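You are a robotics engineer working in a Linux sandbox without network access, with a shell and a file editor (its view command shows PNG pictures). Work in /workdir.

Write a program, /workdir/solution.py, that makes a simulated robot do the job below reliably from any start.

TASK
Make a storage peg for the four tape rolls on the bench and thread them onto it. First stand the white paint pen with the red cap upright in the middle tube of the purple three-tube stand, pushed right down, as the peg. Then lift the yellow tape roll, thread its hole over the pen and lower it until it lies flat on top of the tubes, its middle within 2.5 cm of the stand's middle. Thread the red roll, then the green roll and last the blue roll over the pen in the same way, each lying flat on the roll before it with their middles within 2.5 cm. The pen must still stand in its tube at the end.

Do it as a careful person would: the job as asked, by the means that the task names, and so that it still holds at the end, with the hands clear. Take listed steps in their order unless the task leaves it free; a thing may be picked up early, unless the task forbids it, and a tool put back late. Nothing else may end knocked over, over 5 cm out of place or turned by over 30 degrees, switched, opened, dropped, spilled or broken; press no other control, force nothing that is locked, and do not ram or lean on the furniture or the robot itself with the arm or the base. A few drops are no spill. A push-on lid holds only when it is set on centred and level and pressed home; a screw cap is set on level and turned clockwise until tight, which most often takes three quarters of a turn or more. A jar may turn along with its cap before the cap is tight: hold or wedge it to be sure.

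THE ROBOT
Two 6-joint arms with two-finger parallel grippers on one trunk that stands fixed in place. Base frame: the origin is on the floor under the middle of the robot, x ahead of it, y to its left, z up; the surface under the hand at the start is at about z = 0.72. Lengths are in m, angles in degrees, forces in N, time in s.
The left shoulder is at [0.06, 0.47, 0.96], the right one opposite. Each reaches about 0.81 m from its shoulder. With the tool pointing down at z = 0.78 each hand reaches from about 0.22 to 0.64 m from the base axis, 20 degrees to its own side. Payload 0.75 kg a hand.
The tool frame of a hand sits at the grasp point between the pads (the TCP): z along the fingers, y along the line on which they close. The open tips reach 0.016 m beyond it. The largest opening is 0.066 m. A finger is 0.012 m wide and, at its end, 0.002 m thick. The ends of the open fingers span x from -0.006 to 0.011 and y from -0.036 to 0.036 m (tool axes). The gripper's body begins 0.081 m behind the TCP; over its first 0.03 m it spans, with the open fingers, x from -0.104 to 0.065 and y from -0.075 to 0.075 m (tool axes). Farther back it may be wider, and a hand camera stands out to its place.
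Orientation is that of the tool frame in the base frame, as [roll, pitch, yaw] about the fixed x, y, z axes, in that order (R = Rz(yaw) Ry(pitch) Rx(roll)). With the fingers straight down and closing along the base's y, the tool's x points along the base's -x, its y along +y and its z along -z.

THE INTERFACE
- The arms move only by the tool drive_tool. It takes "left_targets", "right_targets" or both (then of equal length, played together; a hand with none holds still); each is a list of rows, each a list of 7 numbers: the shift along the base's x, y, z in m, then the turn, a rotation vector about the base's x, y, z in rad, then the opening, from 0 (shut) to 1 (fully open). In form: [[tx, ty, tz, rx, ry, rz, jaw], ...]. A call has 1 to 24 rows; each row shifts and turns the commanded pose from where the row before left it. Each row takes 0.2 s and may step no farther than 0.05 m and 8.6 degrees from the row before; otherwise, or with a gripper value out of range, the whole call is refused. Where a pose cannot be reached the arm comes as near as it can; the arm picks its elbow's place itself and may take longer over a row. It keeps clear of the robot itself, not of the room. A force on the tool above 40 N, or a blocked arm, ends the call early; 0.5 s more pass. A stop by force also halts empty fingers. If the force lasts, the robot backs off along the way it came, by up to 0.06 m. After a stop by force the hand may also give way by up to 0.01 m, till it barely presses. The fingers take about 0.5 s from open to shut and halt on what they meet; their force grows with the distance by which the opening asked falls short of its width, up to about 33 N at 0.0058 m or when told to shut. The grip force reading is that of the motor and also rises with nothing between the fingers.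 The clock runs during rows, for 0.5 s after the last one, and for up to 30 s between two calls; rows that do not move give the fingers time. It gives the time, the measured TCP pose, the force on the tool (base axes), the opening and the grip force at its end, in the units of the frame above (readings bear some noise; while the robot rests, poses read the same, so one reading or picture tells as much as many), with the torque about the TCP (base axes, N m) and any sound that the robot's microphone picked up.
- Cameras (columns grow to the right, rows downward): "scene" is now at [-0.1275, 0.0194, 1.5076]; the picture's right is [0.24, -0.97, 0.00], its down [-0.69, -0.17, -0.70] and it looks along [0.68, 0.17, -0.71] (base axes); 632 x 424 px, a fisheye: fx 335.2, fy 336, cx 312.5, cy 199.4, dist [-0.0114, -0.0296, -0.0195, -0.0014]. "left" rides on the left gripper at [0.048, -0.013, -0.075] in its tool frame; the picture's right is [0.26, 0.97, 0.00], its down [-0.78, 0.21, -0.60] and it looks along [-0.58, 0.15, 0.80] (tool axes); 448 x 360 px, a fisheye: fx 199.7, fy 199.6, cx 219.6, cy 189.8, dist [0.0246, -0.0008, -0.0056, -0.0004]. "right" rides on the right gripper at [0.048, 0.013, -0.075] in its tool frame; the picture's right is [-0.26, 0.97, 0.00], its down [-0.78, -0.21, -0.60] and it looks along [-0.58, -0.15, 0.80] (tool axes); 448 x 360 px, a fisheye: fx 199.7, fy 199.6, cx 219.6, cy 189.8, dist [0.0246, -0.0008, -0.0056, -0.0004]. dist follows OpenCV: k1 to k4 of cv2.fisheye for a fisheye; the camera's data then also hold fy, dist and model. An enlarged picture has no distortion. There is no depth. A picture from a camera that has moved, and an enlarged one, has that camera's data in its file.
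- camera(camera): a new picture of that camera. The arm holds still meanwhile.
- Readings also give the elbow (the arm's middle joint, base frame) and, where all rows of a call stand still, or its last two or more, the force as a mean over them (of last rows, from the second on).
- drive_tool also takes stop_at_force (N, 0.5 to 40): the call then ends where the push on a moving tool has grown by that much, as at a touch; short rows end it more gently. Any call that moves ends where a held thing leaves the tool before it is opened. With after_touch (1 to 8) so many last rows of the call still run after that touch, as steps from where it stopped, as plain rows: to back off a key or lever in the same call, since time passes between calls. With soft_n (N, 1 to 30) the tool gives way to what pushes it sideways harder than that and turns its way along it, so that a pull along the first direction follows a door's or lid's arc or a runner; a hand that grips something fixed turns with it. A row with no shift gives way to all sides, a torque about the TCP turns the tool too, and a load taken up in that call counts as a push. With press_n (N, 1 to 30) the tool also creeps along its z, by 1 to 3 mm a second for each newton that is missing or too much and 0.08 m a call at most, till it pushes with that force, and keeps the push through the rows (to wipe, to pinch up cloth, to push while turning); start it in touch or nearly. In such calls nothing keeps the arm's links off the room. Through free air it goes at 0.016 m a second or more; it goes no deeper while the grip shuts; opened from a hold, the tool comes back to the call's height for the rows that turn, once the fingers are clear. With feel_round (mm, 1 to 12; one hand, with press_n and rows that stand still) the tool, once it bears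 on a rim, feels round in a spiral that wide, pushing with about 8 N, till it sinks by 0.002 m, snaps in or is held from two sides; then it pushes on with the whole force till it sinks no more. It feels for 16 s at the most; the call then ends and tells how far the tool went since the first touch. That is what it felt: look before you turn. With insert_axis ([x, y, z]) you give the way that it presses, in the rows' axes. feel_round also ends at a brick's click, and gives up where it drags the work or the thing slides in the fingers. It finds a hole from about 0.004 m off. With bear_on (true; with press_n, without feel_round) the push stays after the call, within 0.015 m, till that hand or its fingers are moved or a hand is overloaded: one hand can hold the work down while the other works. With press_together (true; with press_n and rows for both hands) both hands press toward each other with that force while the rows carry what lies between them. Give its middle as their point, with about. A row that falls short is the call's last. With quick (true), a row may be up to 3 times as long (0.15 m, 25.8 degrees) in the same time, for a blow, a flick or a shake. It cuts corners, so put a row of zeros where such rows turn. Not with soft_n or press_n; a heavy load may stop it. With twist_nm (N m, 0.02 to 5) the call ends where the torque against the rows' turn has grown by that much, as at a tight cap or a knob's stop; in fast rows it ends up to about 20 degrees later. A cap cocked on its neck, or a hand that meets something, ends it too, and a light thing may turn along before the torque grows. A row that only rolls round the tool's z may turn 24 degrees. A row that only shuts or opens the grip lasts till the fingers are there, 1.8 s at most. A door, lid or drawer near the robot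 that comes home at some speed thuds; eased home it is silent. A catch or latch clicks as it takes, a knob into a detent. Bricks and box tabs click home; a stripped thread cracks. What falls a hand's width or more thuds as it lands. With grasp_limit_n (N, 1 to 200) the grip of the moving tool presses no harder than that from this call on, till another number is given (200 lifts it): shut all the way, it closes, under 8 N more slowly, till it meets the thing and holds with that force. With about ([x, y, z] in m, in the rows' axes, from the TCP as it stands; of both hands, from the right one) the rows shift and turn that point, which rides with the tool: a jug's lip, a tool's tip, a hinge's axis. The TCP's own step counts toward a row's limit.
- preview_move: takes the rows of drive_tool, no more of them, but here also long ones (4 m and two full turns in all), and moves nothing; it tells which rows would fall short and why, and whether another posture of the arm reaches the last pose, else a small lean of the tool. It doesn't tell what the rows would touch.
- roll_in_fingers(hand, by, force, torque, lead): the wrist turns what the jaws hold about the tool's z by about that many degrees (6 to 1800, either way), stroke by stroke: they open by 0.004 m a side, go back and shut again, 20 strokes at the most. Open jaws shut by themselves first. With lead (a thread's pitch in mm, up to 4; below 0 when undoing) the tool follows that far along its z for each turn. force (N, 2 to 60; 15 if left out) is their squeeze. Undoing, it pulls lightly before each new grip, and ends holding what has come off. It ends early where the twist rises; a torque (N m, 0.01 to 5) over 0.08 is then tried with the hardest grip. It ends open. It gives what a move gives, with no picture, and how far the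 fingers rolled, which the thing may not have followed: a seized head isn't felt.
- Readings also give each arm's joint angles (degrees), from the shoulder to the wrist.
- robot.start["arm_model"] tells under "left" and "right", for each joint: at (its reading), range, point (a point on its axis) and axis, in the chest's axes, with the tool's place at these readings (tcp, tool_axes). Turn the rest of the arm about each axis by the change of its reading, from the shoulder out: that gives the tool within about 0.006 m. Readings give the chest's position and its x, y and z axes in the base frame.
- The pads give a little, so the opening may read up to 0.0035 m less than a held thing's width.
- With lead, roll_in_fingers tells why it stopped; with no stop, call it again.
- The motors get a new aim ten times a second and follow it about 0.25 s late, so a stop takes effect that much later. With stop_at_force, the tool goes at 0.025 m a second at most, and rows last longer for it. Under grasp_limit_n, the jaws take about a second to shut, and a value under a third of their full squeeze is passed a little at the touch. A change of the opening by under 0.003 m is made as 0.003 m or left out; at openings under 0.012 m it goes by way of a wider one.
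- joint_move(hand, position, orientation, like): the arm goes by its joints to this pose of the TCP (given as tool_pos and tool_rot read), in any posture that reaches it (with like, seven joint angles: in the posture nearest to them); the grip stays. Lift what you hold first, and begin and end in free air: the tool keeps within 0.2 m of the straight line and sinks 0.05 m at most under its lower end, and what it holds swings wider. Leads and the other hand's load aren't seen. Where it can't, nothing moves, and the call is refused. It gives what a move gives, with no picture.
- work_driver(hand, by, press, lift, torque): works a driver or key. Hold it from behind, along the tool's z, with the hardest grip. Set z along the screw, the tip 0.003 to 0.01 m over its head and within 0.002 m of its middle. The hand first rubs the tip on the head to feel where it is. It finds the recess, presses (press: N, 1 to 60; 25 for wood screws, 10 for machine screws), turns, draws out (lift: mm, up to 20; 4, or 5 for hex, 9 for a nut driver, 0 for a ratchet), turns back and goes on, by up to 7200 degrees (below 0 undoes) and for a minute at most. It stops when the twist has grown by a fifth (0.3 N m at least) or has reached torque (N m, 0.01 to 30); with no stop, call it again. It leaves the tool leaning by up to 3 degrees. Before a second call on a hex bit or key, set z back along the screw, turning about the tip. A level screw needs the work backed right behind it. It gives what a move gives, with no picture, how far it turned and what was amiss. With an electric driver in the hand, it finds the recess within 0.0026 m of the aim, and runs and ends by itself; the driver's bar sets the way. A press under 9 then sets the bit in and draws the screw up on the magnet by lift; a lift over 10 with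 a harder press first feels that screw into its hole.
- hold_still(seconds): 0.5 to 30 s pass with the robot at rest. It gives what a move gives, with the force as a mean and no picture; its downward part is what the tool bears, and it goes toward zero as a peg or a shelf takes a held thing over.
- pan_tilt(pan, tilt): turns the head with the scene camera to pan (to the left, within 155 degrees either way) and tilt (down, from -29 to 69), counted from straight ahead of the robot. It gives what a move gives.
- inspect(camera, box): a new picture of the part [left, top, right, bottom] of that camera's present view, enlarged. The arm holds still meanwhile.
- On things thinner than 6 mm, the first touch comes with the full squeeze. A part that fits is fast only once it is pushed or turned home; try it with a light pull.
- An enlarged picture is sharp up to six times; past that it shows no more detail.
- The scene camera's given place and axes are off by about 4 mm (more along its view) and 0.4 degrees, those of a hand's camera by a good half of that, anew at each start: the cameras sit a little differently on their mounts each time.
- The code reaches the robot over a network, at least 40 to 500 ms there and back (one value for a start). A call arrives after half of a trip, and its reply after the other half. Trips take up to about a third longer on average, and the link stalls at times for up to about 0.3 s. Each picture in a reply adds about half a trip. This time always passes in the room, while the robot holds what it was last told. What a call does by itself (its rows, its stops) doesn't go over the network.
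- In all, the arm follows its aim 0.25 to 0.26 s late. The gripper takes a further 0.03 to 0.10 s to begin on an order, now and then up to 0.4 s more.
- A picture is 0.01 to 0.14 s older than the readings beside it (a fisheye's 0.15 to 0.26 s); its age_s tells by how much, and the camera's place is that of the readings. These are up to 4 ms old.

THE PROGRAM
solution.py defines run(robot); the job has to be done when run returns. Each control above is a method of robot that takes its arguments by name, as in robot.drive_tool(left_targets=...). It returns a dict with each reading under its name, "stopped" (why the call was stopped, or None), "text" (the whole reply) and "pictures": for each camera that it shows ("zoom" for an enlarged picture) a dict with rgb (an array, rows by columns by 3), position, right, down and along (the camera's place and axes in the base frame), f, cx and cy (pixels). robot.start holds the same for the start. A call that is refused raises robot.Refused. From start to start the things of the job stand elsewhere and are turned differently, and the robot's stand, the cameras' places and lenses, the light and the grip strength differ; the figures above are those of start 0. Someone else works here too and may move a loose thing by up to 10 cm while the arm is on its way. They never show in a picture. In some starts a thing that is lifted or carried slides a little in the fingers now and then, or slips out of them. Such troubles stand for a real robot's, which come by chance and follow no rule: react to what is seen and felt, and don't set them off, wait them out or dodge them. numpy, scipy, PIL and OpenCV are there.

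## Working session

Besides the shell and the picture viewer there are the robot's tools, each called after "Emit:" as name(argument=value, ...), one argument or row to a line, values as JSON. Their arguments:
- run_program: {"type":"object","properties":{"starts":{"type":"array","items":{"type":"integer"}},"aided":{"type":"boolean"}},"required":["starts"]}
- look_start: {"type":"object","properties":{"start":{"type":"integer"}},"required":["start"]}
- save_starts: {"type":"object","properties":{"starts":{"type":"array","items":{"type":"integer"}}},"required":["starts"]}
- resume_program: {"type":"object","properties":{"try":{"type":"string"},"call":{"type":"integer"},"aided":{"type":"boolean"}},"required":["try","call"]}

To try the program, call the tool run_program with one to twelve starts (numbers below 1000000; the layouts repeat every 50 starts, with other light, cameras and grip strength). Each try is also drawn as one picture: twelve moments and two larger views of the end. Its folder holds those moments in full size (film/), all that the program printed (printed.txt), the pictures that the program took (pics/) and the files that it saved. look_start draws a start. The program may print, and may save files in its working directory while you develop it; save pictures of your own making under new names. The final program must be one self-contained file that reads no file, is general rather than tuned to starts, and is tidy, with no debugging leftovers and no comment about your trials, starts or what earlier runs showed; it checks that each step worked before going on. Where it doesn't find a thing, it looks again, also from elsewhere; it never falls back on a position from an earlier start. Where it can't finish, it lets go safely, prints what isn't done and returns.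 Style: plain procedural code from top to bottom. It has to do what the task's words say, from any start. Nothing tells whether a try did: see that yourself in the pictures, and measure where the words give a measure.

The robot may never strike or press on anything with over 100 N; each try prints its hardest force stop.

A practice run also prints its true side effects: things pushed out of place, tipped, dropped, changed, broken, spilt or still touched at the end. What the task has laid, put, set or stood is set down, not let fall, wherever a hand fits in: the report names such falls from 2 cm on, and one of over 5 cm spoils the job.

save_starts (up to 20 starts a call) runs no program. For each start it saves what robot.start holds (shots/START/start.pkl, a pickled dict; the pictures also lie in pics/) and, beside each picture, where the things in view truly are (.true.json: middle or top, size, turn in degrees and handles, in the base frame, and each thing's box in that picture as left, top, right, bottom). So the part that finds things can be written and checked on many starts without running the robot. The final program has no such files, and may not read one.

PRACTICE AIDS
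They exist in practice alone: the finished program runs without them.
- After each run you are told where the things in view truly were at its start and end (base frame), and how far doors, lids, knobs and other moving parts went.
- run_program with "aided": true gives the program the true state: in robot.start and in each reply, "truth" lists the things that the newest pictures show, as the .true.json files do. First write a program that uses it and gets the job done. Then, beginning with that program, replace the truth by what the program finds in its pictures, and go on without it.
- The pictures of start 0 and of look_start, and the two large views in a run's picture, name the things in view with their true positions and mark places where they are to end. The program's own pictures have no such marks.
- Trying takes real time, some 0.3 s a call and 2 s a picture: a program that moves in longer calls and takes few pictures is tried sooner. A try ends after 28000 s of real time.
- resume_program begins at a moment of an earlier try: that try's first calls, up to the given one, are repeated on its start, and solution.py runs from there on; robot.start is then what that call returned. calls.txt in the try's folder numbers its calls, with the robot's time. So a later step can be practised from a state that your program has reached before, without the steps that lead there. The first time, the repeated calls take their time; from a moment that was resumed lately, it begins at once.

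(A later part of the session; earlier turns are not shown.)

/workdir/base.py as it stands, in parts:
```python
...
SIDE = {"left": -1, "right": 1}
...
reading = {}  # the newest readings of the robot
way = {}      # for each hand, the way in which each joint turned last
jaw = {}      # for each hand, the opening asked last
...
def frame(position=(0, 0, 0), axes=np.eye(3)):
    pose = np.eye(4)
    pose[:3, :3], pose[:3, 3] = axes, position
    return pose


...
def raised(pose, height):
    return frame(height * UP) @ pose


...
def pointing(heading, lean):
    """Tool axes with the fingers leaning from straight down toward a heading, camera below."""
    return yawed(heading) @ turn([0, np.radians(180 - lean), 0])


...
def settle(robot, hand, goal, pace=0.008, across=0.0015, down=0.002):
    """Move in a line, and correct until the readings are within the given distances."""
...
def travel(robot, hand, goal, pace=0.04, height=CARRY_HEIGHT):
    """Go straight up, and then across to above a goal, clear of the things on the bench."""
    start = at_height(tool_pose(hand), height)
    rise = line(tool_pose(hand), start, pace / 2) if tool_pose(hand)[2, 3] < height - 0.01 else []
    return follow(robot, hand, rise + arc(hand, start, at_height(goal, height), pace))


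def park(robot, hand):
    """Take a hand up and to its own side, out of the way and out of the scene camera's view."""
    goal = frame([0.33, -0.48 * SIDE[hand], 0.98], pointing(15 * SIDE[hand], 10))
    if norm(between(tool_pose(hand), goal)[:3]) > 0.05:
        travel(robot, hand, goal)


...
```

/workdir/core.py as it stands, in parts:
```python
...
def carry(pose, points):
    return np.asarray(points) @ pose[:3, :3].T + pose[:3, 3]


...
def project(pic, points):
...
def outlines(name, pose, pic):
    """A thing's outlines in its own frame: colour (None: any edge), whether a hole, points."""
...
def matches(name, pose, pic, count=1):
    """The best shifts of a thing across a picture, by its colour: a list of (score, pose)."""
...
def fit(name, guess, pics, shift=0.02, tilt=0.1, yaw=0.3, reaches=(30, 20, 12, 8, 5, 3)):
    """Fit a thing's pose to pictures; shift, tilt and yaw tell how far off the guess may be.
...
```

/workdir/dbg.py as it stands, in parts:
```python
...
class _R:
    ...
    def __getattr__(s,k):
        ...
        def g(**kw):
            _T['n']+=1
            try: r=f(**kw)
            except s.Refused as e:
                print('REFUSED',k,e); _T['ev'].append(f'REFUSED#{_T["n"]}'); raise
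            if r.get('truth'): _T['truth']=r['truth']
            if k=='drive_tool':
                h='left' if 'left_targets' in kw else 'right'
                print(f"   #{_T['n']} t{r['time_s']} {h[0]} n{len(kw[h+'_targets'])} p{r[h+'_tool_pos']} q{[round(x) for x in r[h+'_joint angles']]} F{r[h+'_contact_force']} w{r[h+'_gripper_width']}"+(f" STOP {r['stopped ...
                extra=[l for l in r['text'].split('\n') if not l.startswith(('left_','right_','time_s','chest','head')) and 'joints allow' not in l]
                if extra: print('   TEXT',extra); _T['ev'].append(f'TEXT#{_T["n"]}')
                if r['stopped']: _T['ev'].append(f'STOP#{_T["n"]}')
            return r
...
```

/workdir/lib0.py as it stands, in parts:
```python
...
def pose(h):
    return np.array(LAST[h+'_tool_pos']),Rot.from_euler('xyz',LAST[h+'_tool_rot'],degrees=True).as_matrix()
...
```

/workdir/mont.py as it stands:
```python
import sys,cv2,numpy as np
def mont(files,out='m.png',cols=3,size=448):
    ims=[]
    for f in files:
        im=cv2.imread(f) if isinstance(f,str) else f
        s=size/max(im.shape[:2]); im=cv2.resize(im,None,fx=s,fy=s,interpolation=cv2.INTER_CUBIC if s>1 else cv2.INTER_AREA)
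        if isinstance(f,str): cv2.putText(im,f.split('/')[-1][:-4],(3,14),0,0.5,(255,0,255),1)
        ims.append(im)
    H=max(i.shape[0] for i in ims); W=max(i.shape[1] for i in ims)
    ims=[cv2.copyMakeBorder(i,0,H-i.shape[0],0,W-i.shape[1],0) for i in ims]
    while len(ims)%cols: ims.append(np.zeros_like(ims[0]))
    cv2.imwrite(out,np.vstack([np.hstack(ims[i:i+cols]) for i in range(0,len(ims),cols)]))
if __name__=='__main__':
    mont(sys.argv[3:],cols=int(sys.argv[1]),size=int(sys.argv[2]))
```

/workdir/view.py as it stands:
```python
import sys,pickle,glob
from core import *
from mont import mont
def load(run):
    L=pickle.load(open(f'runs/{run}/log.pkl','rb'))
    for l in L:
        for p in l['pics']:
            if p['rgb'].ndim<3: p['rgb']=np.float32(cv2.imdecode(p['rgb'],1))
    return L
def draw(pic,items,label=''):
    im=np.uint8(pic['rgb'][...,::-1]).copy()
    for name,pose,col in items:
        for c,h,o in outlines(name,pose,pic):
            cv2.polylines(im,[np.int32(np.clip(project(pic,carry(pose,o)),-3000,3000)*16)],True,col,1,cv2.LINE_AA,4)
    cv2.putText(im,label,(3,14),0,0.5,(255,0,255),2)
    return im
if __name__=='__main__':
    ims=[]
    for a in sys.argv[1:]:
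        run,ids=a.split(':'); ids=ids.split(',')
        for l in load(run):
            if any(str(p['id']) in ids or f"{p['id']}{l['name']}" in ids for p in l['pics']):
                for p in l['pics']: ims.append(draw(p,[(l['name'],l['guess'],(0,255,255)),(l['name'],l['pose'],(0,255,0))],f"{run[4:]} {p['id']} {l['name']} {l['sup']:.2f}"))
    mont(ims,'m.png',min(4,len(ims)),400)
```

```bash
cd /workdir && sed -n 345,525p core.py
```

```text
def silhouette(name, pose, pic, corner, size):
    """Where the thing's colour should show in a window of the picture."""
    image = np.zeros(size[::-1], np.float32)
    for colour, hole, outline in outlines(name, pose, pic):
        if colour:
            pixels = np.clip(project(pic, carry(pose, outline)) - corner, -5000, 5000)
            cv2.fillPoly(image, [np.int32(pixels.round())], float(not hole))
    return image


def matches(name, pose, pic, count=1):
    """The best shifts of a thing across a picture, by its colour: a list of (score, pose)."""
    colour = outlines(name, pose, pic)[0][0]
    pixels = np.vstack([project(pic, carry(pose, o)) for _, _, o in outlines(name, pose, pic)])
    depth = carry(inv(pic["pose"]), pose[:3, 3])[2]
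    rim = 1 + int(0.009 * pic["f"][0] / max(depth, 0.05))
    corner = np.maximum(pixels.min(0), -200).astype(int) - rim
    size = np.maximum(np.minimum(pixels.max(0), 850).astype(int) + rim - corner, 8)
    shape = silhouette(name, pose, pic, corner, size)
    near, far = (cv2.dilate(shape, np.ones((2 * width + 1,) * 2)) for width in (rim // 3, rim))
    shape -= far - near
    mask = np.pad(colour_mask(pic, colour), [(size[1] // 2,) * 2, (size[0] // 2,) * 2])
    scores = cv2.matchTemplate(mask, shape, cv2.TM_CCORR) / max((shape > 0).sum(), 1)
    found = []
    for _ in range(count):
        _, score, _, place = cv2.minMaxLoc(scores)
        shift = (place - size // 2 - corner) * depth / pic["f"]
        found.append((score, frame(pic["pose"][:3, :2] @ shift) @ pose))
        cv2.circle(scores, place, 4 * rim, -1, -1)
    return found


def sample(image, pixels):
    return cv2.remap(image, np.float32(pixels), None, cv2.INTER_LINEAR,
                     borderMode=cv2.BORDER_REPLICATE)


def edges(name, pose, pic, reach):
    """Look across the outlines, reach pixels each way, for their edges in the picture.

    Gives points of the thing, the normals and pixels of their edges, and how many were sought.
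    """
    size = np.array(pic["rgb"].shape[1::-1])
    shape = silhouette(name, pose, pic, 0, size)
    steps = np.arange(-reach - 3, reach + 3.1, 0.5)
    found, sought = [], 0
    for colour, hole, outline in outlines(name, pose, pic):
        if colour is None and reach > 10:
            continue
        outline = np.vstack([outline, outline[:1]])
        trace = project(pic, carry(pose, outline))
        along = np.r_[0, np.cumsum(norm(np.diff(trace, axis=0), axis=1))]
        spots = np.linspace(0, along[-1] - 1, int(np.clip(along[-1] / 5, 12, 150)), endpoint=False)
        points, ahead = (np.stack([np.interp(spots + lead, along, c) for c in outline.T], 1)
                         for lead in (0, 1))
        pixels = project(pic, carry(pose, points))
        outward = np.sign(cv2.contourArea(np.float32(trace), True)) * (-1 if hole else 1)
        normals = (project(pic, carry(pose, ahead)) - pixels)[:, ::-1] * [outward, -outward]
        normals /= norm(normals, axis=1, keepdims=True) + 1e-12
        lines = pixels[:, None] + steps[:, None] * normals[:, None]
        colours = sample(pic["rgb"], lines)
        if colour:
            inside = sample(colour_mask(pic, colour), lines) > 0.5
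            hits = inside[:, 3:-7] & inside[:, 5:-5] & ~inside[:, 6:-4] & ~inside[:, 8:-2]
            open_edge = sample(shape, (pixels + 3 * normals)[None])[0] < 0.5
        else:
            change = colours[:, 7:-3] - colours[:, 4:-6]
            contrast = norm(change, axis=2) + 2 * abs(change[..., 0] - change[..., 2])
            hits = contrast >= np.maximum(contrast.max(1, keepdims=True), 12)
            open_edge = np.ones(len(points), bool)
        nearest = np.where(hits, abs(steps[5:-5]), np.inf).argmin(1) + 5
        window = nearest[:, None] + np.arange(-4, 5)
        slope = np.take_along_axis(norm(np.diff(colours, axis=1), axis=2) ** 2, window, 1) + 1e-6
        seen = pixels + np.average(steps[window] + 0.25, 1, slope)[:, None] * normals
        good = open_edge & hits.any(1) & np.all((seen > 2) & (seen < size - 3), axis=1)
        found.append(np.c_[points, normals, seen][good])
        sought += open_edge.sum()
    found = np.vstack(found)
    return found[:, :3], found[:, 3:5], found[:, 5:], sought


def misfits(pose, pics, found):
    return np.concatenate([np.sum((project(pic, carry(pose, points)) - seen) * normals, axis=1)
                           for pic, (points, normals, seen, _) in zip(pics, found)])


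def fit(name, guess, pics, shift=0.02, tilt=0.1, yaw=0.3, reaches=(30, 20, 12, 8, 5, 3)):
    """Fit a thing's pose to pictures; shift, tilt and yaw tell how far off the guess may be.

    Gives the pose and the share of the outlines that the pictures bear out.
    """
    trust = np.array([shift] * 3 + [tilt, tilt, yaw]) ** -2.0
    pose = guess
    for reach in reaches:
        found = [edges(name, pose, pic, reach) for pic in pics]
        for sharpness in (4, 6, 8):
            errors, scale = misfits(pose, pics, found), max(0.7, reach / sharpness)
            slopes = np.stack([(misfits(moved(pose, 1e-5 * step), pics, found) - errors) / 1e-5
                               for step in np.eye(6)], 1)
            weighted = slopes.T / (2 * scale * (1 + (errors / scale) ** 2)) ** 2
            pose = moved(pose, -np.linalg.solve(weighted @ slopes + np.diag(trust),
                                                weighted @ errors + trust * between(guess, pose)))
    return pose, np.sum(abs(misfits(pose, pics, found)) < 1.5) / max(sum(f[3] for f in found), 1)


def locate(name, guess, pics, least, **limits):
    """A thing's pose in pictures that may show it some way off a guess; None if it is not there.

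    Least is the share of its outlines that has to show.
    """
    pics = [pic for pic in pics if pic is not None]
    if not pics:
        return None
    starts = [guess] + [matches(name, guess, pic)[0][1] for pic in pics]
    pose, share = max((fit(name, start, pics, **limits) for start in starts), key=lambda r: r[1])
    return pose if share >= least else None


# ---------------------------------------------------------------- finding things

def lying(name, heading, x=0.4, y=0):
    """The pose of a thing that lies on the bench with its middle at x, y, turned to a heading."""
    if name == "pen":
        middle = frame([x, y, BENCH + PEN_RADIUS], yawed(heading) @ turn([0, -np.pi / 2, 0]))
        return middle @ frame(-PEN_LENGTH / 2 * UP)
    return frame([x, y, BENCH + (ROLLS[name][2] / 2 if name in ROLLS else 0)], yawed(heading))


def barrel_shows(pose, pic):
    """The share of the pen's barrel that is whiter than the bench on both sides of it."""
    points = [[0, y, z] for y in (0, -0.018, 0.018) for z in np.linspace(0.008, 0.068, 10)]
    colours = sample(pic["rgb"], project(pic, carry(pose, points)).reshape(3, 10, 2))
    tint = np.ptp(colours, axis=2) / (colours.max(2) + 1)
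    blue = colours[..., 2] / (colours[..., 0] + 1)
    return np.mean((tint[0] < 0.2) & (blue[0] > blue[1:].max(0) + 0.02))


def candidates(name, top):
    """The likeliest poses of a thing in a top view of the bench, the best first."""
    headings = {"pen": range(0, 360, 5), "stand": range(-90, 90, 10)}.get(name, [0])
    scored = [(score * (barrel_shows(pose, top) if name == "pen" else 1), pose)
              for heading in headings for score, pose in matches(name, lying(name, heading), top, 6)]
    poses = []
    for score, pose in sorted(scored, key=lambda match: -match[0]):
        if score > 0.2 and all(norm(between(pose, other)[:3]) > 0.05 for other in poses):
            poses.append(pose)
    return poses[:3]


def search(robot, name, camera):
    """Look over the bench for a thing and check the likeliest places in enlarged pictures."""
    top = top_view(whole_view(robot, camera))
    for other in ROLLS:
        score, pose = matches(other, lying(other, 0), top)[0]
        if camera == "scene" and other not in (name, *known) and score > 0.5:
            known[other] = pose
    for guess in candidates(name, top):
        pose = locate(name, guess, [close_view(robot, camera, {name: guess})], 0.45,
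                      shift=0.01, tilt=0.01 if name == "stand" else 0.1)
        if pose is not None:
            known[name] = pose
            return True
    return False


def find(robot, name):
    """Search with the scene camera, and then with the hands' cameras from several places."""
    if search(robot, name, "scene"):
        return True
    for x, y, lean in ((0.3, 0.1, -25), (0.42, 0.15, 0), (0.36, 0.42, -10)):
        for hand in ("right", "left"):
            jaw[hand] = 1.0
            travel(robot, hand, frame([x, -y * SIDE[hand], 0.93], pointing(20 * SIDE[hand], lean)))
            found = search(robot, name, hand)
            park(robot, hand)
            if found:
                return True
    return search(robot, name, "scene")


def stand_views(robot, hand, things):
```

```bash
cd /workdir && cat solution.py | tail -70; cat runs/013_start23/printed.txt | head -80
```

```text
        lay_down(robot, hand, source, CARRY_HEIGHT)
    return False


def sits_well(robot, name, hand):
    """Look with a hand's camera and the scene camera whether a thing is in its place."""
    watch(robot, hand)
    pics = stand_views(robot, hand, {name: frame(seat(name)), "cap": frame(seat("pen"))})
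    pose = locate(name, frame(seat(name)), pics, 0.45, tilt=0.2)
    if pose is None or not on_stand(name, pose):
        return False
    known[name] = pose
    if name != "pen":
        cap = locate("cap", known["pen"], pics, 0.2, tilt=0.05)
        if cap is not None and on_stand("pen", cap):
            known["pen"] = cap
    offset = pose[:3, 3] - seat(name)
    return (abs(offset[2]) < 0.004 and norm(offset[:2]) < 0.012
            and tilt_of(pose) < (11 if name == "pen" else 4))


def put_in_place(robot, name):
    """Take a thing to its seat, and try again until it is seen to sit well there."""
    known.pop(name, None)
    for _ in range(8):
        if not (find(robot, "stand") and (name in known or find(robot, name))):
            return False
        ways = ways_to_seat(name)
        cost, hand, grip, heading, axes = plan(name, known[name], ways)
        shift = plan_shift(name, ways, min(cost, 100)) if cost > 15 else None
        done = False
        if shift is not None:
            shift_over(robot, name, *shift)
        elif cost < 100 and pick_up(robot, name, hand, grip, heading):
            set_down = bring(robot, name, hand, grip, axes)
            park(robot, hand)
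            done = sits_well(robot, name, OTHER[hand]) and (set_down or name == "pen")
        for hand in SIDE:
            park(robot, hand)
        if done:
            return True
    return False


def run(robot):
    reading.update(robot.start)
    for hand in SIDE:
        way[hand], jaw[hand] = np.zeros(6), 0.5
        park(robot,hand)
    def st(h): return f"z{reading[h+'_tool_pos'][2]*1000:.1f} xy{np.round(np.array(reading[h+'_tool_pos'][:2])*1000,1)} F{reading[h+'_contact_force']}"
    for hand,x,y,hd in (('right',0.38,-0.42,30),('right',0.5,-0.42,60),('right',0.36,-0.25,70),('left',0.42,0.45,-60),('left',0.38,0.13,-30)):
        g=frame([x,y,0.738],pointing(hd,40))
        travel(robot,hand,g)
        for mode in ('guard5','guard8','steps'):
            settle(robot,hand,raised(g,0.04),0.02,0.005,0.006)
            settle(robot,hand,raised(g,0.018))
            print(hand,x,y,mode,'start',st(hand))
            if mode=='steps':
                p=tool_pose(hand)
                for i in range(1,12):
                    ok=follow(robot,hand,[raised(tool_pose(hand),-0.003)])
                    print('    ',round((p[2,3]-0.003*i)*1000,1),st(hand),ok)
                    if not ok or tool_pose(hand)[2,3]-(p[2,3]-0.003*i)>0.005: break
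            else:
                move(robot,hand,raised(tool_pose(hand),-0.005),0.005)
                print('    pre',st(hand))
                reading.update(robot.drive_tool(**{hand+'_targets':[[0,0,-0.0012,0,0,0,jaw[hand]]]*22},stop_at_force=int(mode[-1])))
                print('    end',st(hand),str(reading['stopped'])[:110])
        park(robot,hand)
    print('\n'.join(['.'*300]*6))
right 0.38 -0.42 guard5 start z755.7 xy[ 380.9 -421.1] F[-6.0, -2.5, 7.8]
    pre z751.7 xy[ 380.9 -419.6] F[-6.8, 2.0, 10.1]
    end z746.3 xy[ 382.7 -419.6] F[-5.7, 0.0, 10.5] None
right 0.38 -0.42 guard8 start z752.2 xy[ 377.  -419.9] F[-3.2, -0.4, -11.2]
    pre z754.0 xy[ 382.  -419.6] F[-5.2, 2.7, 3.0]
    end z755.1 xy[ 384.1 -420.3] F[-0.3, -1.5, -0.9] stopped in row 4 (right hand): the force on the tool changed by as much as was asked; the commanded pose now l
right 0.38 -0.42 steps start z756.5 xy[ 381.2 -419.5] F[-7.1, -0.4, 8.3]
     753.5 z754.8 xy[ 381.1 -419.2] F[-6.5, -1.7, 10.4] True
     750.5 z752.2 xy[ 381.5 -418.9] F[-6.4, 0.6, 9.2] True
     747.5 z748.3 xy[ 380.7 -417.8] F[-5.0, 2.6, 12.1] True
     744.5 z748.3 xy[ 381.  -417.9] F[-4.2, 1.0, 11.7] True
     741.5 z746.4 xy[ 382. -418.] F[-6.2, 2.5, 10.3] True
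     738.5 z744.8 xy[ 381.5 -418.2] F[-3.7, 0.2, 11.7] True
right 0.5 -0.42 guard5 start z756.0 xy[ 500. -420.] F[-10.6, 0.6, 7.6]
    pre z752.2 xy[ 500.1 -420.1] F[-8.6, 0.3, 6.6]
    end z733.6 xy[ 499.3 -420.1] F[-1.3, -1.0, 1.2] stopped in row 18 (right hand): the force on the tool changed by as much as was asked; the commanded pose now 
right 0.5 -0.42 guard8 start z757.3 xy[ 500.6 -421.3] F[-8.4, -0.1, 7.0]
    pre z750.5 xy[ 500.2 -421. ] F[-10.6, 0.4, 8.7]
    end z733.8 xy[ 501.8 -421. ] F[-2.6, 1.0, 1.3] stopped in row 19 (right hand): the force on the tool changed by as much as was asked; the commanded pose now 
right 0.5 -0.42 steps start z755.0 xy[ 499.9 -418.8] F[-10.6, 2.1, 6.4]
     752.0 z751.7 xy[ 500.  -418.6] F[-10.3, 1.1, 7.7] True
     749.0 z749.2 xy[ 500.2 -418.4] F[-10.9, 1.0, 8.0] True
     746.0 z746.2 xy[ 500.4 -418.5] F[-8.6, 0.4, 7.6] True
     743.0 z743.8 xy[ 499.6 -418.3] F[-10.4, 1.6, 7.8] True
     740.0 z741.4 xy[ 499.7 -418.3] F[-9.8, 0.9, 9.0] True
     737.0 z738.0 xy[ 500.  -418.5] F[-10.4, 1.4, 9.4] True
     734.0 z734.9 xy[ 500.4 -418.7] F[-9.6, 0.8, 9.1] True
     731.0 z733.4 xy[ 500.7 -418.8] F[-13.0, 0.9, 11.3] True
     728.0 z733.2 xy[ 501.2 -419.1] F[-17.4, 1.1, 19.1] True
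right 0.36 -0.25 guard5 start z756.4 xy[ 361.1 -250.8] F[-8.0, -2.1, 8.7]
    pre z751.2 xy[ 360.9 -251.1] F[-6.5, -2.1, 8.4]
    end z733.0 xy[ 360.1 -251.9] F[-2.0, -1.0, -2.4] stopped in row 18 (right hand): the force on the tool changed by as much as was asked; the commanded pose now 
right 0.36 -0.25 guard8 start z755.7 xy[ 360.8 -249.9] F[-5.0, -0.6, 6.9]
    pre z751.6 xy[ 360.6 -251.1] F[-5.2, 0.5, 8.0]
    end z733.0 xy[ 359.  -251.7] F[-2.9, -1.5, -2.5] stopped in row 18 (right hand): the force on the tool changed by as much as was asked; the commanded pose now 
right 0.36 -0.25 steps start z756.3 xy[ 360.2 -251. ] F[-8.6, -1.2, 7.8]
     753.3 z752.8 xy[ 360.2 -251.7] F[-7.3, -1.4, 9.0] True
     750.3 z749.7 xy[ 360.5 -251.7] F[-6.8, -1.9, 9.3] True
     747.3 z745.7 xy[ 361.3 -251.5] F[-6.5, -2.5, 9.8] True
     744.3 z742.7 xy[ 360.8 -251.7] F[-7.0, -1.0, 8.7] True
     741.3 z740.8 xy[ 361.6 -251.6] F[-7.1, -3.0, 10.2] True
     738.3 z737.4 xy[ 361.1 -251.8] F[-4.3, -2.9, 8.7] True
     735.3 z733.2 xy[ 360.  -252.3] F[-6.9, -2.8, 10.2] True
     732.3 z733.3 xy[ 361.2 -251.7] F[-7.5, -7.0, 17.3] True
     729.3 z733.1 xy[ 361.8 -251.6] F[-8.8, -9.7, 24.2] True
     726.3 z733.0 xy[ 362.  -251.6] F[-12.8, -14.2, 31.4] True
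left 0.42 0.45 guard5 start z753.9 xy[419.2 449.5] F[9.7, 3.4, -9.8]
    pre z754.7 xy[422.9 451.1] F[-8.7, -3.3, 8.6]
    end z743.6 xy[423.9 451.3] F[-1.6, 0.5, 1.3] stopped in row 12 (left hand): the force on the tool changed by as much as was asked; the commanded pose now l
left 0.42 0.45 guard8 start z755.2 xy[421.1 450.9] F[-7.2, -1.7, 7.7]
    pre z750.4 xy[420.8 450.8] F[-8.9, -2.5, 8.3]
    end z743.7 xy[420.7 451.1] F[-2.2, -1.5, 1.0] stopped in row 9 (left hand): the force on the tool changed by as much as was asked; the commanded pose now li
left 0.42 0.45 steps start z753.1 xy[417.1 448.6] F[-3.4, 0.3, -8.3]
     750.1 z754.5 xy[420.6 449. ] F[-7.7, -2.1, 3.7] True
     747.1 z753.4 xy[421.5 449.3] F[-9.3, -2.0, 7.8] True
left 0.38 0.13 guard5 start z755.4 xy[380.8 129.5] F[-6.4, 6.8, 8.7]
    pre z750.7 xy[381.  129.2] F[-4.9, 6.3, 8.1]
    end z742.1 xy[379.8 129. ] F[-3.5, 3.5, -0.6] stopped in row 11 (left hand): the force on the tool changed by as much as was asked; the commanded pose now l
left 0.38 0.13 guard8 start z754.1 xy[378.7 130.5] F[-1.9, 1.1, -1.8]
    pre z749.0 xy[378.1 131.1] F[-6.9, 7.7, 8.8]
    end z742.1 xy[378.  131.9] F[-4.1, 2.3, -1.1] stopped in row 9 (left hand): the force on the tool changed by as much as was asked; the commanded pose now li
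left 0.38 0.13 steps start z754.5 xy[379.2 129.9] F[-5.2, 6.6, 8.6]
     751.5 z752.4 xy[379.  128.7] F[-7.3, 7.4, 8.4] True
     748.5 z749.1 xy[378.1 129. ] F[-5.4, 7.9, 8.4] True
     745.5 z746.3 xy[378.2 128.7] F[-5.8, 8.2, 9.4] True
     742.5 z743.8 xy[378.4 128.3] F[-6.4, 6.6, 9.3] True
     739.5 z742.1 xy[378.7 127.7] F[-4.1, 5.3, 10.0] True
     736.5 z742.3 xy[379.4 126.8] F[-8.8, 8.5, 16.9] True
............................................................................................................................................................................................................................................................................................................
............................................................................................................................................................................................................................................................................................................
............................................................................................................................................................................................................................................................................................................
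............................................................................................................................................................................................................................................................................................................
............................................................................................................................................................................................................................................................................................................
............................................................................................................................................................................................................................................................................................................
```

```bash
cd /workdir && python3 - <<'E'
from view import *
for run in ('012_start10','012_start23','012_start6','012_start11'):
    L=load(run)
    print(run,[(l['pics'][0]['id'],l['name'],round(l['sup'],2)) for l in L if l['sup']<0.6])
E
python3 view.py 012_start10:12,20 012_start23:12,53,97,105
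```

```text
012_start10 [(12, 'pen', np.float64(0.1)), (20, 'pen', np.float64(0.06)), (28, 'pen', np.float64(0.09)), (36, 'pen', np.float64(0.08)), (44, 'pen', np.float64(0.07)), (52, 'pen', np.float64(0.12)), (60, 'pen', np.float64(0.12)), (68, 'pen', np.float64(0.07))]
012_start23 [(12, 'pen', np.float64(0.09)), (53, 'pen', np.float64(0.12)), (97, 'pen', np.float64(0.08)), (105, 'pen', np.float64(0.13))]
012_start6 [(9, 'pen', np.float64(0.18)), (10, 'pen', np.float64(0.19)), (11, 'pen', np.float64(0.21)), (14, 'pen', np.float64(0.18))]
012_start11 [(120, 'stand', np.float64(0.59)), (165, 'stand', np.float64(0.59)), (175, 'stand', np.float64(0.48)), (178, 'stand', np.float64(0.53)), (183, 'stand', np.float64(0.53)), (202, 'stand', np.float64(0.54)), (205, 'stand', np.float64(0.53)), (208, 'stand', np.float64(0.52)), (212, 'stand', np.float64(0.51)), (215, 'stand', np.float64(0.49)), (220, 'stand', np.float64(0.49)), (256, 'stand', np.float64(0.3)), (255, 'blue', np.float64(0.51)), (261, 'stand', np.float64(0.51)), (267, 'stand', np.float64(0.47)), (270, 'stand', np.float64(0.5)), (275, 'stand', np.float64(0.29))]
```

View /workdir/m.png

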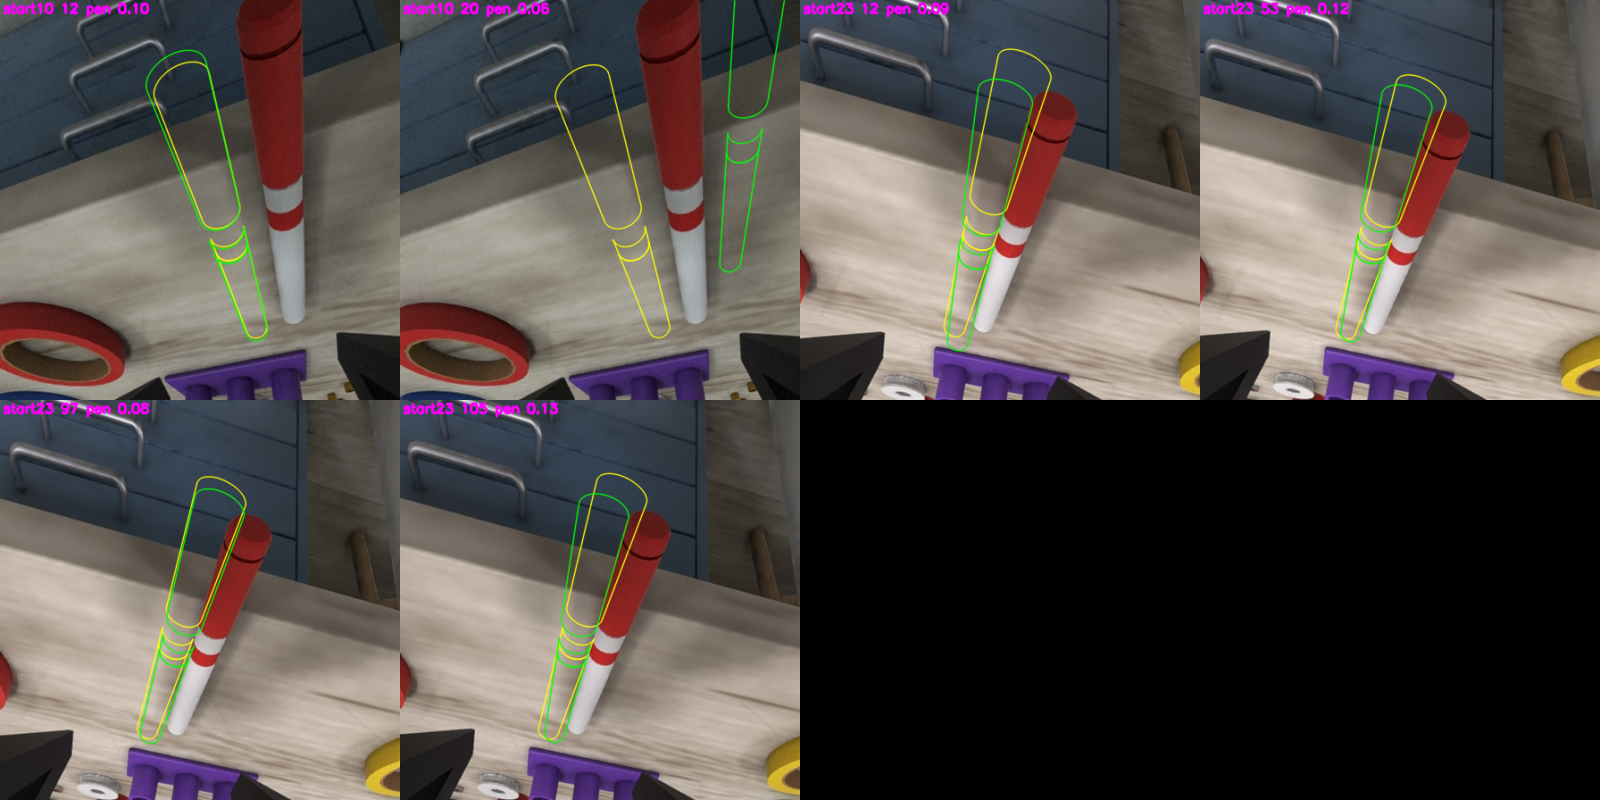

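```bash
cd /workdir && python3 - <<'E'
s=open('core.py').read()
s=s.replace('''    colour = outlines(name, pose, pic)[0][0]
    pixels = np.vstack([project(pic, carry(pose, o)) for _, _, o in outlines(name, pose, pic)])
    depth = carry(inv(pic["pose"]), pose[:3, 3])[2]
''','''    colour, _, main = outlines(name, pose, pic)[0]
    pixels = np.vstack([project(pic, carry(pose, o)) for _, _, o in outlines(name, pose, pic)])
    depth = carry(inv(pic["pose"]) @ pose, main.mean(0))[2]
''')
s=s.replace('''    starts = [guess] + [matches(name, guess, pic)[0][1] for pic in pics]
''','''    starts = [guess]
    for pic in pics:
        starts.append(matches(name, guess, pic)[0][1])
        starts.append(matches(name, starts[-1], pic)[0][1])
''')
open('core.py','w').write(s)
E
cat > t10.py <<'E'
import sys,time
from view import *
ims=[]
for run in sys.argv[1:]:
    for l in load(run):
        if l['name']=='stand' or l['kw'].get('tilt')==0.2: continue
        pics=l['pics']; t=time.time()
        starts=[l['guess']]
        for p in pics:
            starts.append(matches(l['name'],l['guess'],p)[0][1]); starts.append(matches(l['name'],starts[-1],p)[0][1])
        R=[fit(l['name'],s,pics,**l['kw']) for s in starts]
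        print(run,pics[0]['id'],l['name'],'was %.2f'%l['sup'],[round(float(r[1]),2) for r in R],'%.1fs'%(time.time()-t))
E
python3 t10.py 012_start10 012_start23 012_start6 012_start11
```

```text
012_start10 9 pen was 0.90 [0.9, 0.89, 0.89] 0.1s
012_start10 12 pen was 0.10 [0.1, 0.93, 0.93] 0.1s
012_start10 17 pen was 0.89 [0.89, 0.9, 0.9] 0.1s
012_start10 20 pen was 0.06 [0.06, 0.92, 0.92] 0.1s
012_start10 25 pen was 0.89 [0.89, 0.88, 0.88] 0.1s
012_start10 28 pen was 0.09 [0.09, 0.92, 0.92] 0.1s
012_start10 33 pen was 0.88 [0.88, 0.88, 0.88] 0.1s
012_start10 36 pen was 0.08 [0.07, 0.93, 0.93] 0.1s
012_start10 41 pen was 0.89 [0.89, 0.89, 0.89] 0.1s
012_start10 44 pen was 0.07 [0.07, 0.93, 0.93] 0.1s
012_start10 49 pen was 0.90 [0.88, 0.9, 0.9] 0.1s
012_start10 52 pen was 0.12 [0.12, 0.93, 0.93] 0.1s
012_start10 57 pen was 0.89 [0.89, 0.89, 0.89] 0.1s
012_start10 60 pen was 0.12 [0.12, 0.93, 0.94] 0.1s
012_start10 65 pen was 0.90 [0.89, 0.9, 0.9] 0.1s
012_start10 68 pen was 0.07 [0.06, 0.93, 0.94] 0.1s
012_start23 9 pen was 0.92 [0.92, 0.92, 0.92] 0.1s
012_start23 12 pen was 0.09 [0.09, 0.95, 0.95] 0.1s
012_start23 17 pen was 0.94 [0.94, 0.93, 0.93] 0.1s
012_start23 20 pen was 0.95 [0.8, 0.95, 0.95] 0.1s
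012_start23 22 pen was 0.92 [0.92, 0.92, 0.92] 0.1s
012_start23 33 pen was 0.92 [0.91, 0.93, 0.92] 0.1s
012_start23 36 pen was 0.92 [0.92, 0.94, 0.94] 0.1s
012_start23 38 pen was 0.93 [0.92, 0.92, 0.92] 0.1s
012_start23 50 pen was 0.94 [0.93, 0.94, 0.94] 0.1s
012_start23 53 pen was 0.12 [0.12, 0.94, 0.94] 0.1s
012_start23 58 pen was 0.93 [0.93, 0.93, 0.93] 0.1s
012_start23 61 pen was 0.88 [0.13, 0.95, 0.95] 0.1s
012_start23 63 pen was 0.93 [0.92, 0.92, 0.92] 0.1s
012_start23 76 pen was 0.94 [0.94, 0.93, 0.93] 0.1s
012_start23 79 pen was 0.92 [0.13, 0.93, 0.93] 0.1s
012_start23 81 pen was 0.92 [0.92, 0.92, 0.92] 0.1s
012_start23 94 pen was 0.92 [0.92, 0.92, 0.92] 0.1s
012_start23 97 pen was 0.08 [0.08, 0.95, 0.95] 0.1s
012_start23 102 pen was 0.92 [0.92, 0.92, 0.92] 0.1s
012_start23 105 pen was 0.13 [0.13, 0.94, 0.94] 0.1s
012_start6 9 pen was 0.18 [0.12, 0.18, 0.18] 0.1s
012_start6 10 pen was 0.19 [0.12, 0.17, 0.12] 0.1s
012_start6 11 pen was 0.21 [0.13, 0.19, 0.19] 0.1s
012_start6 14 pen was 0.18 [0.16, 0.16, 0.15] 0.1s
012_start6 15 pen was 0.72 [0.71, 0.72, 0.72] 0.1s
012_start6 20 pen was 0.78 [0.78, 0.75, 0.78] 0.1s
012_start6 22 pen was 0.78 [0.78, 0.78, 0.77] 0.1s
012_start6 38 pen was 0.88 [0.88, 0.88, 0.88] 0.1s
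012_start6 41 pen was 0.93 [0.93, 0.94, 0.94] 0.1s
012_start6 43 pen was 0.90 [0.9, 0.9, 0.9] 0.1s
012_start6 83 yellow was 1.00 [1.0, 1.0, 1.0] 0.1s
012_start6 85 yellow was 0.89 [0.89, 0.89, 0.89] 0.1s
012_start6 98 yellow was 1.00 [1.0, 1.0, 1.0] 0.1s
012_start6 100 yellow was 0.91 [0.91, 0.9, 0.91] 0.1s
012_start6 113 yellow was 1.00 [1.0, 1.0, 1.0] 0.1s
012_start6 115 yellow was 0.91 [0.9, 0.91, 0.91] 0.1s
012_start6 129 yellow was 1.00 [1.0, 1.0, 1.0] 0.1s
012_start6 131 yellow was 0.91 [0.91, 0.91, 0.91] 0.1s
012_start6 145 yellow was 1.00 [1.0, 1.0, 1.0] 0.1s
012_start6 147 yellow was 0.86 [0.86, 0.86, 0.86] 0.1s
012_start6 162 yellow was 1.00 [1.0, 1.0, 1.0] 0.1s
012_start6 164 yellow was 0.91 [0.91, 0.89, 0.91] 0.1s
012_start6 176 yellow was 1.00 [1.0, 1.0, 1.0] 0.1s
012_start6 178 yellow was 0.91 [0.91, 0.91, 0.91] 0.1s
012_start6 190 yellow was 1.00 [1.0, 1.0, 1.0] 0.1s
012_start6 192 yellow was 0.91 [0.91, 0.91, 0.91] 0.1s
012_start11 9 pen was 0.90 [0.9, 0.9, 0.9] 0.1s
012_start11 12 pen was 0.96 [0.96, 0.96, 0.96] 0.1s
012_start11 14 pen was 0.93 [0.93, 0.93, 0.93] 0.1s
012_start11 28 pen was 0.91 [0.91, 0.91, 0.91] 0.1s
012_start11 31 pen was 0.97 [0.97, 0.97, 0.97] 0.1s
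012_start11 33 pen was 0.96 [0.96, 0.96, 0.96] 0.1s
012_start11 53 pen was 0.91 [0.91, 0.9, 0.9] 0.1s
012_start11 56 pen was 0.91 [0.9, 0.9, 0.91] 0.1s
012_start11 58 pen was 0.90 [0.89, 0.89, 0.89] 0.1s
012_start11 98 yellow was 1.00 [1.0, 1.0, 1.0] 0.1s
012_start11 100 yellow was 0.92 [0.92, 0.92, 0.92] 0.1s
012_start11 124 cap was 1.00 [1.0, 1.0, 1.0, 1.0, 1.0] 0.1s
012_start11 131 red was 1.00 [1.0, 1.0, 1.0] 0.1s
012_start11 133 red was 0.87 [0.87, 0.87, 0.88] 0.1s
012_start11 150 red was 1.00 [1.0, 1.0, 1.0] 0.1s
012_start11 152 red was 0.86 [0.86, 0.84, 0.87] 0.1s
012_start11 182 cap was 0.89 [0.89, 0.89, 0.89, 0.89, 0.89] 0.1s
012_start11 189 green was 1.00 [1.0, 1.0, 1.0] 0.1s
012_start11 191 green was 0.93 [0.93, 0.93, 0.93] 0.1s
012_start11 219 cap was 0.96 [0.96, 0.96, 0.96, 0.96, 0.96] 0.2s
012_start11 226 blue was 1.00 [1.0, 1.0, 1.0] 0.1s
012_start11 228 blue was 0.97 [0.97, 0.97, 0.97] 0.1s
012_start11 242 blue was 1.00 [1.0, 1.0, 1.0] 0.1s
012_start11 244 blue was 0.96 [0.96, 0.96, 0.96] 0.1s
012_start11 274 cap was 0.74 [0.74, 0.74, 0.74, 0.74, 0.74] 0.2s
```

```bash
cd /workdir && python3 - <<'E'
s=open('core.py').read()
s=s.replace('''    starts = [guess]
    for pic in pics:
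        starts.append(matches(name, guess, pic)[0][1])
        starts.append(matches(name, starts[-1], pic)[0][1])
''','''    starts = [guess] + [matches(name, guess, pic)[0][1] for pic in pics]
''')
open('core.py','w').write(s)
s=open('dbg.py').read()
s=s.replace("and 'joints allow' not in l]","and 'joints allow' not in l and 'stops so far' not in l]")
open('dbg.py','w').write(s)
E
sed '/^def run(robot)/,$d' core.py > base.py
cat > exp5.py <<'E'
def run(robot):
    reading.update(robot.start)
    for hand in SIDE:
        way[hand], jaw[hand] = np.zeros(6), 0.5
        park(robot,hand)
    def st(h): return f"t{reading['time_s']} z{reading[h+'_tool_pos'][2]*1000:.1f} xy{np.round(np.array(reading[h+'_tool_pos'][:2])*1000,1)} rot{reading[h+'_tool_rot']} F{reading[h+'_contact_force']}"
    first=True
    for hand,x,y,hd in (('right',0.5,-0.42,60),('right',0.36,-0.25,70),('left',0.42,0.45,-60),('left',0.38,0.13,-30)):
        g=frame([x,y,0.738],pointing(hd,40))
        travel(robot,hand,g)
        for force,n in ((1,8),(2,8),(4,8),(2,14)):
            settle(robot,hand,raised(g,0.04),0.02,0.005,0.006)
            settle(robot,hand,raised(g,0.018))
            print(hand,x,y,force,n,'start',st(hand))
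            try:
                reading.update(robot.drive_tool(**{hand+'_targets':[[0,0,0,0,0,0,jaw[hand]]]*n},press_n=force,insert_axis=[0,0,-1]))
            except robot.Refused as e:
                print('refused',e); return
            print('    end',st(hand),str(reading['stopped'])[:110])
            if first: print(reading['text']); first=False
            reading.update(robot.hold_still(seconds=0.5))
            print('    after',st(hand))
        park(robot,hand)
    print('\n'.join(['.'*300]*6))
E
cat base.py exp5.py > solution.py
```

```text
(no output)
```

Emit:
run_program(
  starts=[23],
  aided=true,
)

```text
start 23: the program ran to its end; ended at 160 s after 109 calls; force stops 0; side effects: none; picture: runs/014_start23/film.png
truly, at the start (base frame, m): paint pen middle [0.359, 0.08, 0.728], turned -90.0 degrees; paint pen stand middle well top [0.518, 0.115, 0.728], turned 90.0 degrees; tape roll middle [0.392, 0.294, 0.73], turned -66.0 degrees; assembly bench top [0.71, 0.05, 0.72], turned 0.0 degrees; tape roll middle [0.4, -0.1, 0.73], turned 0.0 degrees; tape roll middle [0.526, 0.374, 0.73], turned -31.0 degrees; masking tape middle [0.515, -0.188, 0.726], turned 83.0 degrees; printed mount middle [0.61, 0.215, 0.729], turned -88.0 degrees; paint pot cap middle [0.675, 0.325, 0.772], turned -92.0 degrees; paint pen stand middle [0.518, 0.115, 0.744], turned 90.0 degrees; paint pen cap middle [0.305, 0.08, 0.728], turned -90.0 degrees; paint pot middle [0.675, 0.325, 0.747], turned -92.0 degrees; printed mount middle [0.67, 0.22, 0.729], turned -95.0 degrees; paint pot cap middle [0.725, 0.295, 0.772], turned -88.0 degrees; paint pot cap middle [0.73, 0.35, 0.772], turned -95.0 degrees; printed vase middle [0.651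, 0.471, 0.765], turned 20.0 degrees
truly, at the end (base frame, m): paint pen middle [0.359, 0.08, 0.728], turned -90.0 degrees; paint pen stand middle well top [0.518, 0.115, 0.728], turned 90.0 degrees; tape roll middle [0.392, 0.294, 0.73], turned -66.0 degrees; assembly bench top [0.71, 0.05, 0.72], turned 0.0 degrees; tape roll middle [0.4, -0.1, 0.73], turned 0.0 degrees; tape roll middle [0.605, 0.317, 0.73], turned -29.0 degrees; masking tape middle [0.515, -0.188, 0.726], turned 83.0 degrees; sponge middle [0.44, -0.68, 0.736]; paint pen middle [0.54, -0.661, 0.728], turned 0.0 degrees; game turret middle [0.54, 0.7, 0.748], turned -95.0 degrees; printed vase middle [0.651, 0.471, 0.765], turned 20.0 degrees; game turret middle [0.48, 0.76, 0.748], turned -88.0 degrees; printed vase middle [0.652, 0.58, 0.765], turned 0.0 degrees; test cube middle [0.63, -0.57, 0.73], turned -88.0 degrees; paint pen cap middle [0.54, -0.715, 0.729], turned 0.0 degrees; leather key tag middle [0.63, -0.38, 0.722], turned -88.0 degrees
truly, parts that move: bench scale tare button slides from 0 (shut) to 3 (open) mm: -0 at the start, -0 to -0 on the way, -0 at the end; insert press power switch turns from 0 (shut) to 24 (open) degrees: -0 at the start, -0 to -0 on the way, -0 at the end
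z744.6 xy[380.7 129.9] rot[-180.0, 40.0, 150.0] F[-4.5, 6.6, 8.3] None
    after t138.4 z744.7 xy[380.9 129.7] rot[-180.0, 40.0, 150.0] F[-4.8, 3.7, 8.7]
left 0.38 0.13 4 8 start t142.3 z756.0 xy[379.4 129.4] rot[-179.6, 40.3, 150.2] F[-4.4, 9.6, 7.0]
    end t144.5 z742.0 xy[380.3 127.8] rot[-179.5, 40.7, 150.3] F[-9.3, 12.0, 14.8] None
    after t145.5 z742.1 xy[380.4 127.7] rot[-179.5, 40.7, 150.3] F[-8.3, 11.1, 13.3]
left 0.38 0.13 2 14 start t151.1 z755.2 xy[379.9 129.9] rot[179.9, 39.6, 149.9] F[-7.8, 8.0, 5.3]
    end t154.5 z742.1 xy[379.7 129.3] rot[-179.4, 40.0, 150.1] F[-7.0, 8.8, 11.1] None
    after t155.5 z742.2 xy[379.8 129.1] rot[-179.4, 40.0, 150.2] F[-6.6, 8.4, 10.9]
............................................................................................................................................................................................................................................................................................................
............................................................................................................................................................................................................................................................................................................
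............................................................................................................................................................................................................................................................................................................
............................................................................................................................................................................................................................................................................................................
............................................................................................................................................................................................................................................................................................................
............................................................................................................................................................................................................................................................................................................
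```

```bash
cd /workdir && cut -c1-220 runs/014_start23/printed.txt | head -90
```

```text
right 0.5 -0.42 1 8 start t11.7 z754.4 xy[ 499.4 -419.7] rot[179.8, 39.9, -120.0] F[-11.7, -0.5, 7.5]
    end t13.9 z749.9 xy[ 499.8 -418.5] rot[179.7, 40.0, -120.0] F[-10.9, 1.1, 8.0] None
time_s: 13.9
left_tool_pos: [0.3278, 0.4786, 0.9818]
left_tool_rot: [-179.0, 9.7, 165.0]
left_contact_force: [9.1, 0.0, -1.2]
left_mean force: [8.44, 0.4, -1.02]
left_torque: [0.04, -0.08, -0.03]
left_gripper_width: 0.033
left_gripper_force: 0.0
left_joint angles: [-5.0, -20.9, 0.0, 126.9, 4.6, 65.3, -21.7]
left_elbow: [0.009, 0.466, 1.262]
right_tool_pos: [0.4998, -0.4185, 0.7499]
right_tool_rot: [179.7, 40.0, -120.0]
right_contact_force: [-10.9, 1.1, 8.0]
right_mean force: [-10.19, -0.03, 7.83]
right_torque: [0.3, 0.1, 0.25]
right_gripper_width: 0.033
right_gripper_force: 0.0
right_joint angles: [-9.1, 37.5, 0.0, 112.2, 72.1, 39.2, -131.1]
right_elbow: [0.287, -0.506, 1.1621]
right joints allow a turn about the tool's z of: [300.0, -40.0]
chest position: [0.0, 0.0, 0.9599]
chest axes: [[1.0, 0.0, 0.0], [0.0, 1.0, 0.0], [0.0, 0.0, 1.0]]
head pan, tilt: [0.5, 46.4]
    after t14.9 z750.2 xy[ 500.2 -418.7] rot[179.9, 40.0, -119.9] F[-7.3, -0.7, 6.3]
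right 0.5 -0.42 2 8 start t18.9 z756.4 xy[ 501. -419.] rot[-179.9, 40.0, -119.5] F[-12.7, 1.3, 5.9]
    end t21.0 z746.6 xy[ 499.9 -417.9] rot[179.6, 40.2, -119.6] F[-10.8, 1.2, 7.4] None
    after t22.1 z746.5 xy[ 500.3 -418. ] rot[179.7, 40.2, -119.5] F[-10.3, 1.5, 7.7]
right 0.5 -0.42 4 8 start t26.8 z755.9 xy[ 500.1 -419. ] rot[179.9, 39.9, -119.9] F[-11.4, 1.3, 6.4]
    end t29.0 z737.3 xy[ 498.9 -417.6] rot[179.4, 40.1, -119.8] F[-10.1, -0.5, 8.2] None
    after t30.0 z737.3 xy[ 499.3 -417.7] rot[179.5, 40.1, -119.8] F[-9.5, 0.1, 8.1]
right 0.5 -0.42 2 14 start t35.6 z755.3 xy[ 499.8 -418.7] rot[179.7, 40.1, -120.1] F[8.0, -1.2, -3.5]
    end t39.0 z746.4 xy[ 500.6 -418.9] rot[-179.2, 40.6, -119.5] F[-3.3, 0.6, 6.7] None
    after t40.1 z746.2 xy[ 500.6 -419. ] rot[-179.2, 40.6, -119.6] F[-3.7, 0.2, 5.7]
right 0.36 -0.25 1 8 start t53.2 z754.4 xy[ 360.5 -250.4] rot[179.8, 39.9, -110.2] F[-1.3, -1.0, -9.1]
    end t55.4 z756.4 xy[ 364.3 -249.4] rot[-179.3, 40.5, -109.7] F[-5.1, -1.7, 0.0] None
    after t56.4 z756.6 xy[ 364.7 -249.3] rot[-179.2, 40.6, -109.6] F[-3.1, -1.1, 0.4]
right 0.36 -0.25 2 8 start t60.3 z755.3 xy[ 359.7 -250.1] rot[179.8, 40.1, -110.3] F[-7.9, -3.1, 8.8]
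    end t62.4 z747.6 xy[ 359.9 -250.2] rot[179.5, 40.1, -110.7] F[-7.6, -1.5, 8.6] None
    after t63.5 z747.6 xy[ 360.2 -250.1] rot[179.5, 40.1, -110.7] F[-6.4, -1.9, 8.9]
right 0.36 -0.25 4 8 start t67.4 z756.7 xy[ 360.1 -249.2] rot[-179.9, 40.3, -109.9] F[-9.1, -4.6, 6.6]
    end t69.6 z741.1 xy[ 359.6 -249.5] rot[179.9, 40.1, -110.1] F[-6.8, -3.3, 10.0] None
    after t70.6 z741.1 xy[ 359.8 -249.4] rot[179.9, 40.1, -110.1] F[-6.4, -2.7, 8.7]
right 0.36 -0.25 2 14 start t74.6 z754.8 xy[ 359.7 -249.6] rot[-179.9, 40.0, -109.6] F[-7.9, -2.0, 8.8]
    end t77.9 z741.2 xy[ 359.6 -249.5] rot[180.0, 39.9, -109.8] F[-6.7, -2.6, 9.3] None
    after t79.0 z741.2 xy[ 359.9 -249.3] rot[180.0, 40.0, -109.8] F[-6.7, -2.4, 9.6]
left 0.42 0.45 1 8 start t90.4 z755.5 xy[419.5 450.8] rot[-179.7, 40.1, 119.9] F[-9.1, -3.9, 5.7]
    end t92.7 z753.4 xy[419.2 450.6] rot[-179.6, 40.2, 120.0] F[-7.8, -2.9, 7.9] None
    after t93.8 z753.4 xy[419.4 450.7] rot[-179.7, 40.2, 119.9] F[-6.8, -2.5, 7.7]
left 0.42 0.45 2 8 start t97.6 z754.5 xy[419.5 451.1] rot[180.0, 39.7, 120.0] F[-8.1, -3.0, 7.5]
    end t99.8 z748.0 xy[419.3 451. ] rot[-179.8, 39.7, 120.2] F[-7.9, -2.3, 8.5] None
    after t100.8 z748.0 xy[419.5 451.1] rot[-179.8, 39.7, 120.2] F[-6.5, -2.4, 7.6]
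left 0.42 0.45 4 8 start t104.7 z755.4 xy[420.4 449.1] rot[179.9, 40.1, 119.7] F[2.0, 0.4, 5.2]
    end t106.9 z743.5 xy[416.6 447.6] rot[-179.1, 40.3, 120.4] F[-8.9, -2.2, 15.8] None
    after t107.9 z743.5 xy[416.7 447.6] rot[-179.1, 40.3, 120.4] F[-9.0, -1.4, 14.9]
left 0.42 0.45 2 14 start t112.0 z755.9 xy[420.3 450.3] rot[179.6, 39.9, 120.1] F[4.3, 1.7, 5.2]
    end t115.4 z743.6 xy[416.3 448.8] rot[-179.7, 40.0, 120.5] F[-6.5, -1.7, 11.0] None
    after t116.5 z743.6 xy[416.4 448.9] rot[-179.7, 40.0, 120.5] F[-6.0, -0.7, 11.2]
left 0.38 0.13 1 8 start t128.1 z757.6 xy[381.1 130.4] rot[-179.9, 40.3, 150.3] F[-4.9, 7.7, 8.8]
    end t130.3 z751.7 xy[381.9 129.8] rot[-180.0, 40.3, 150.2] F[-6.5, 9.6, 7.7] None
    after t131.3 z751.7 xy[382.1 129.6] rot[-180.0, 40.3, 150.2] F[-5.3, 7.9, 5.8]
left 0.38 0.13 2 8 start t135.2 z756.8 xy[381.4 129.6] rot[179.9, 40.2, 150.0] F[-7.5, 8.0, 7.0]
    end t137.4 z744.6 xy[380.7 129.9] rot[-180.0, 40.0, 150.0] F[-4.5, 6.6, 8.3] None
    after t138.4 z744.7 xy[380.9 129.7] rot[-180.0, 40.0, 150.0] F[-4.8, 3.7, 8.7]
left 0.38 0.13 4 8 start t142.3 z756.0 xy[379.4 129.4] rot[-179.6, 40.3, 150.2] F[-4.4, 9.6, 7.0]
    end t144.5 z742.0 xy[380.3 127.8] rot[-179.5, 40.7, 150.3] F[-9.3, 12.0, 14.8] None
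    after t145.5 z742.1 xy[380.4 127.7] rot[-179.5, 40.7, 150.3] F[-8.3, 11.1, 13.3]
left 0.38 0.13 2 14 start t151.1 z755.2 xy[379.9 129.9] rot[179.9, 39.6, 149.9] F[-7.8, 8.0, 5.3]
    end t154.5 z742.1 xy[379.7 129.3] rot[-179.4, 40.0, 150.1] F[-7.0, 8.8, 11.1] None
    after t155.5 z742.2 xy[379.8 129.1] rot[-179.4, 40.0, 150.2] F[-6.6, 8.4, 10.9]
............................................................................................................................................................................................................................
............................................................................................................................................................................................................................
............................................................................................................................................................................................................................
............................................................................................................................................................................................................................
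............................................................................................................................................................................................................................
............................................................................................................................................................................................................................
```

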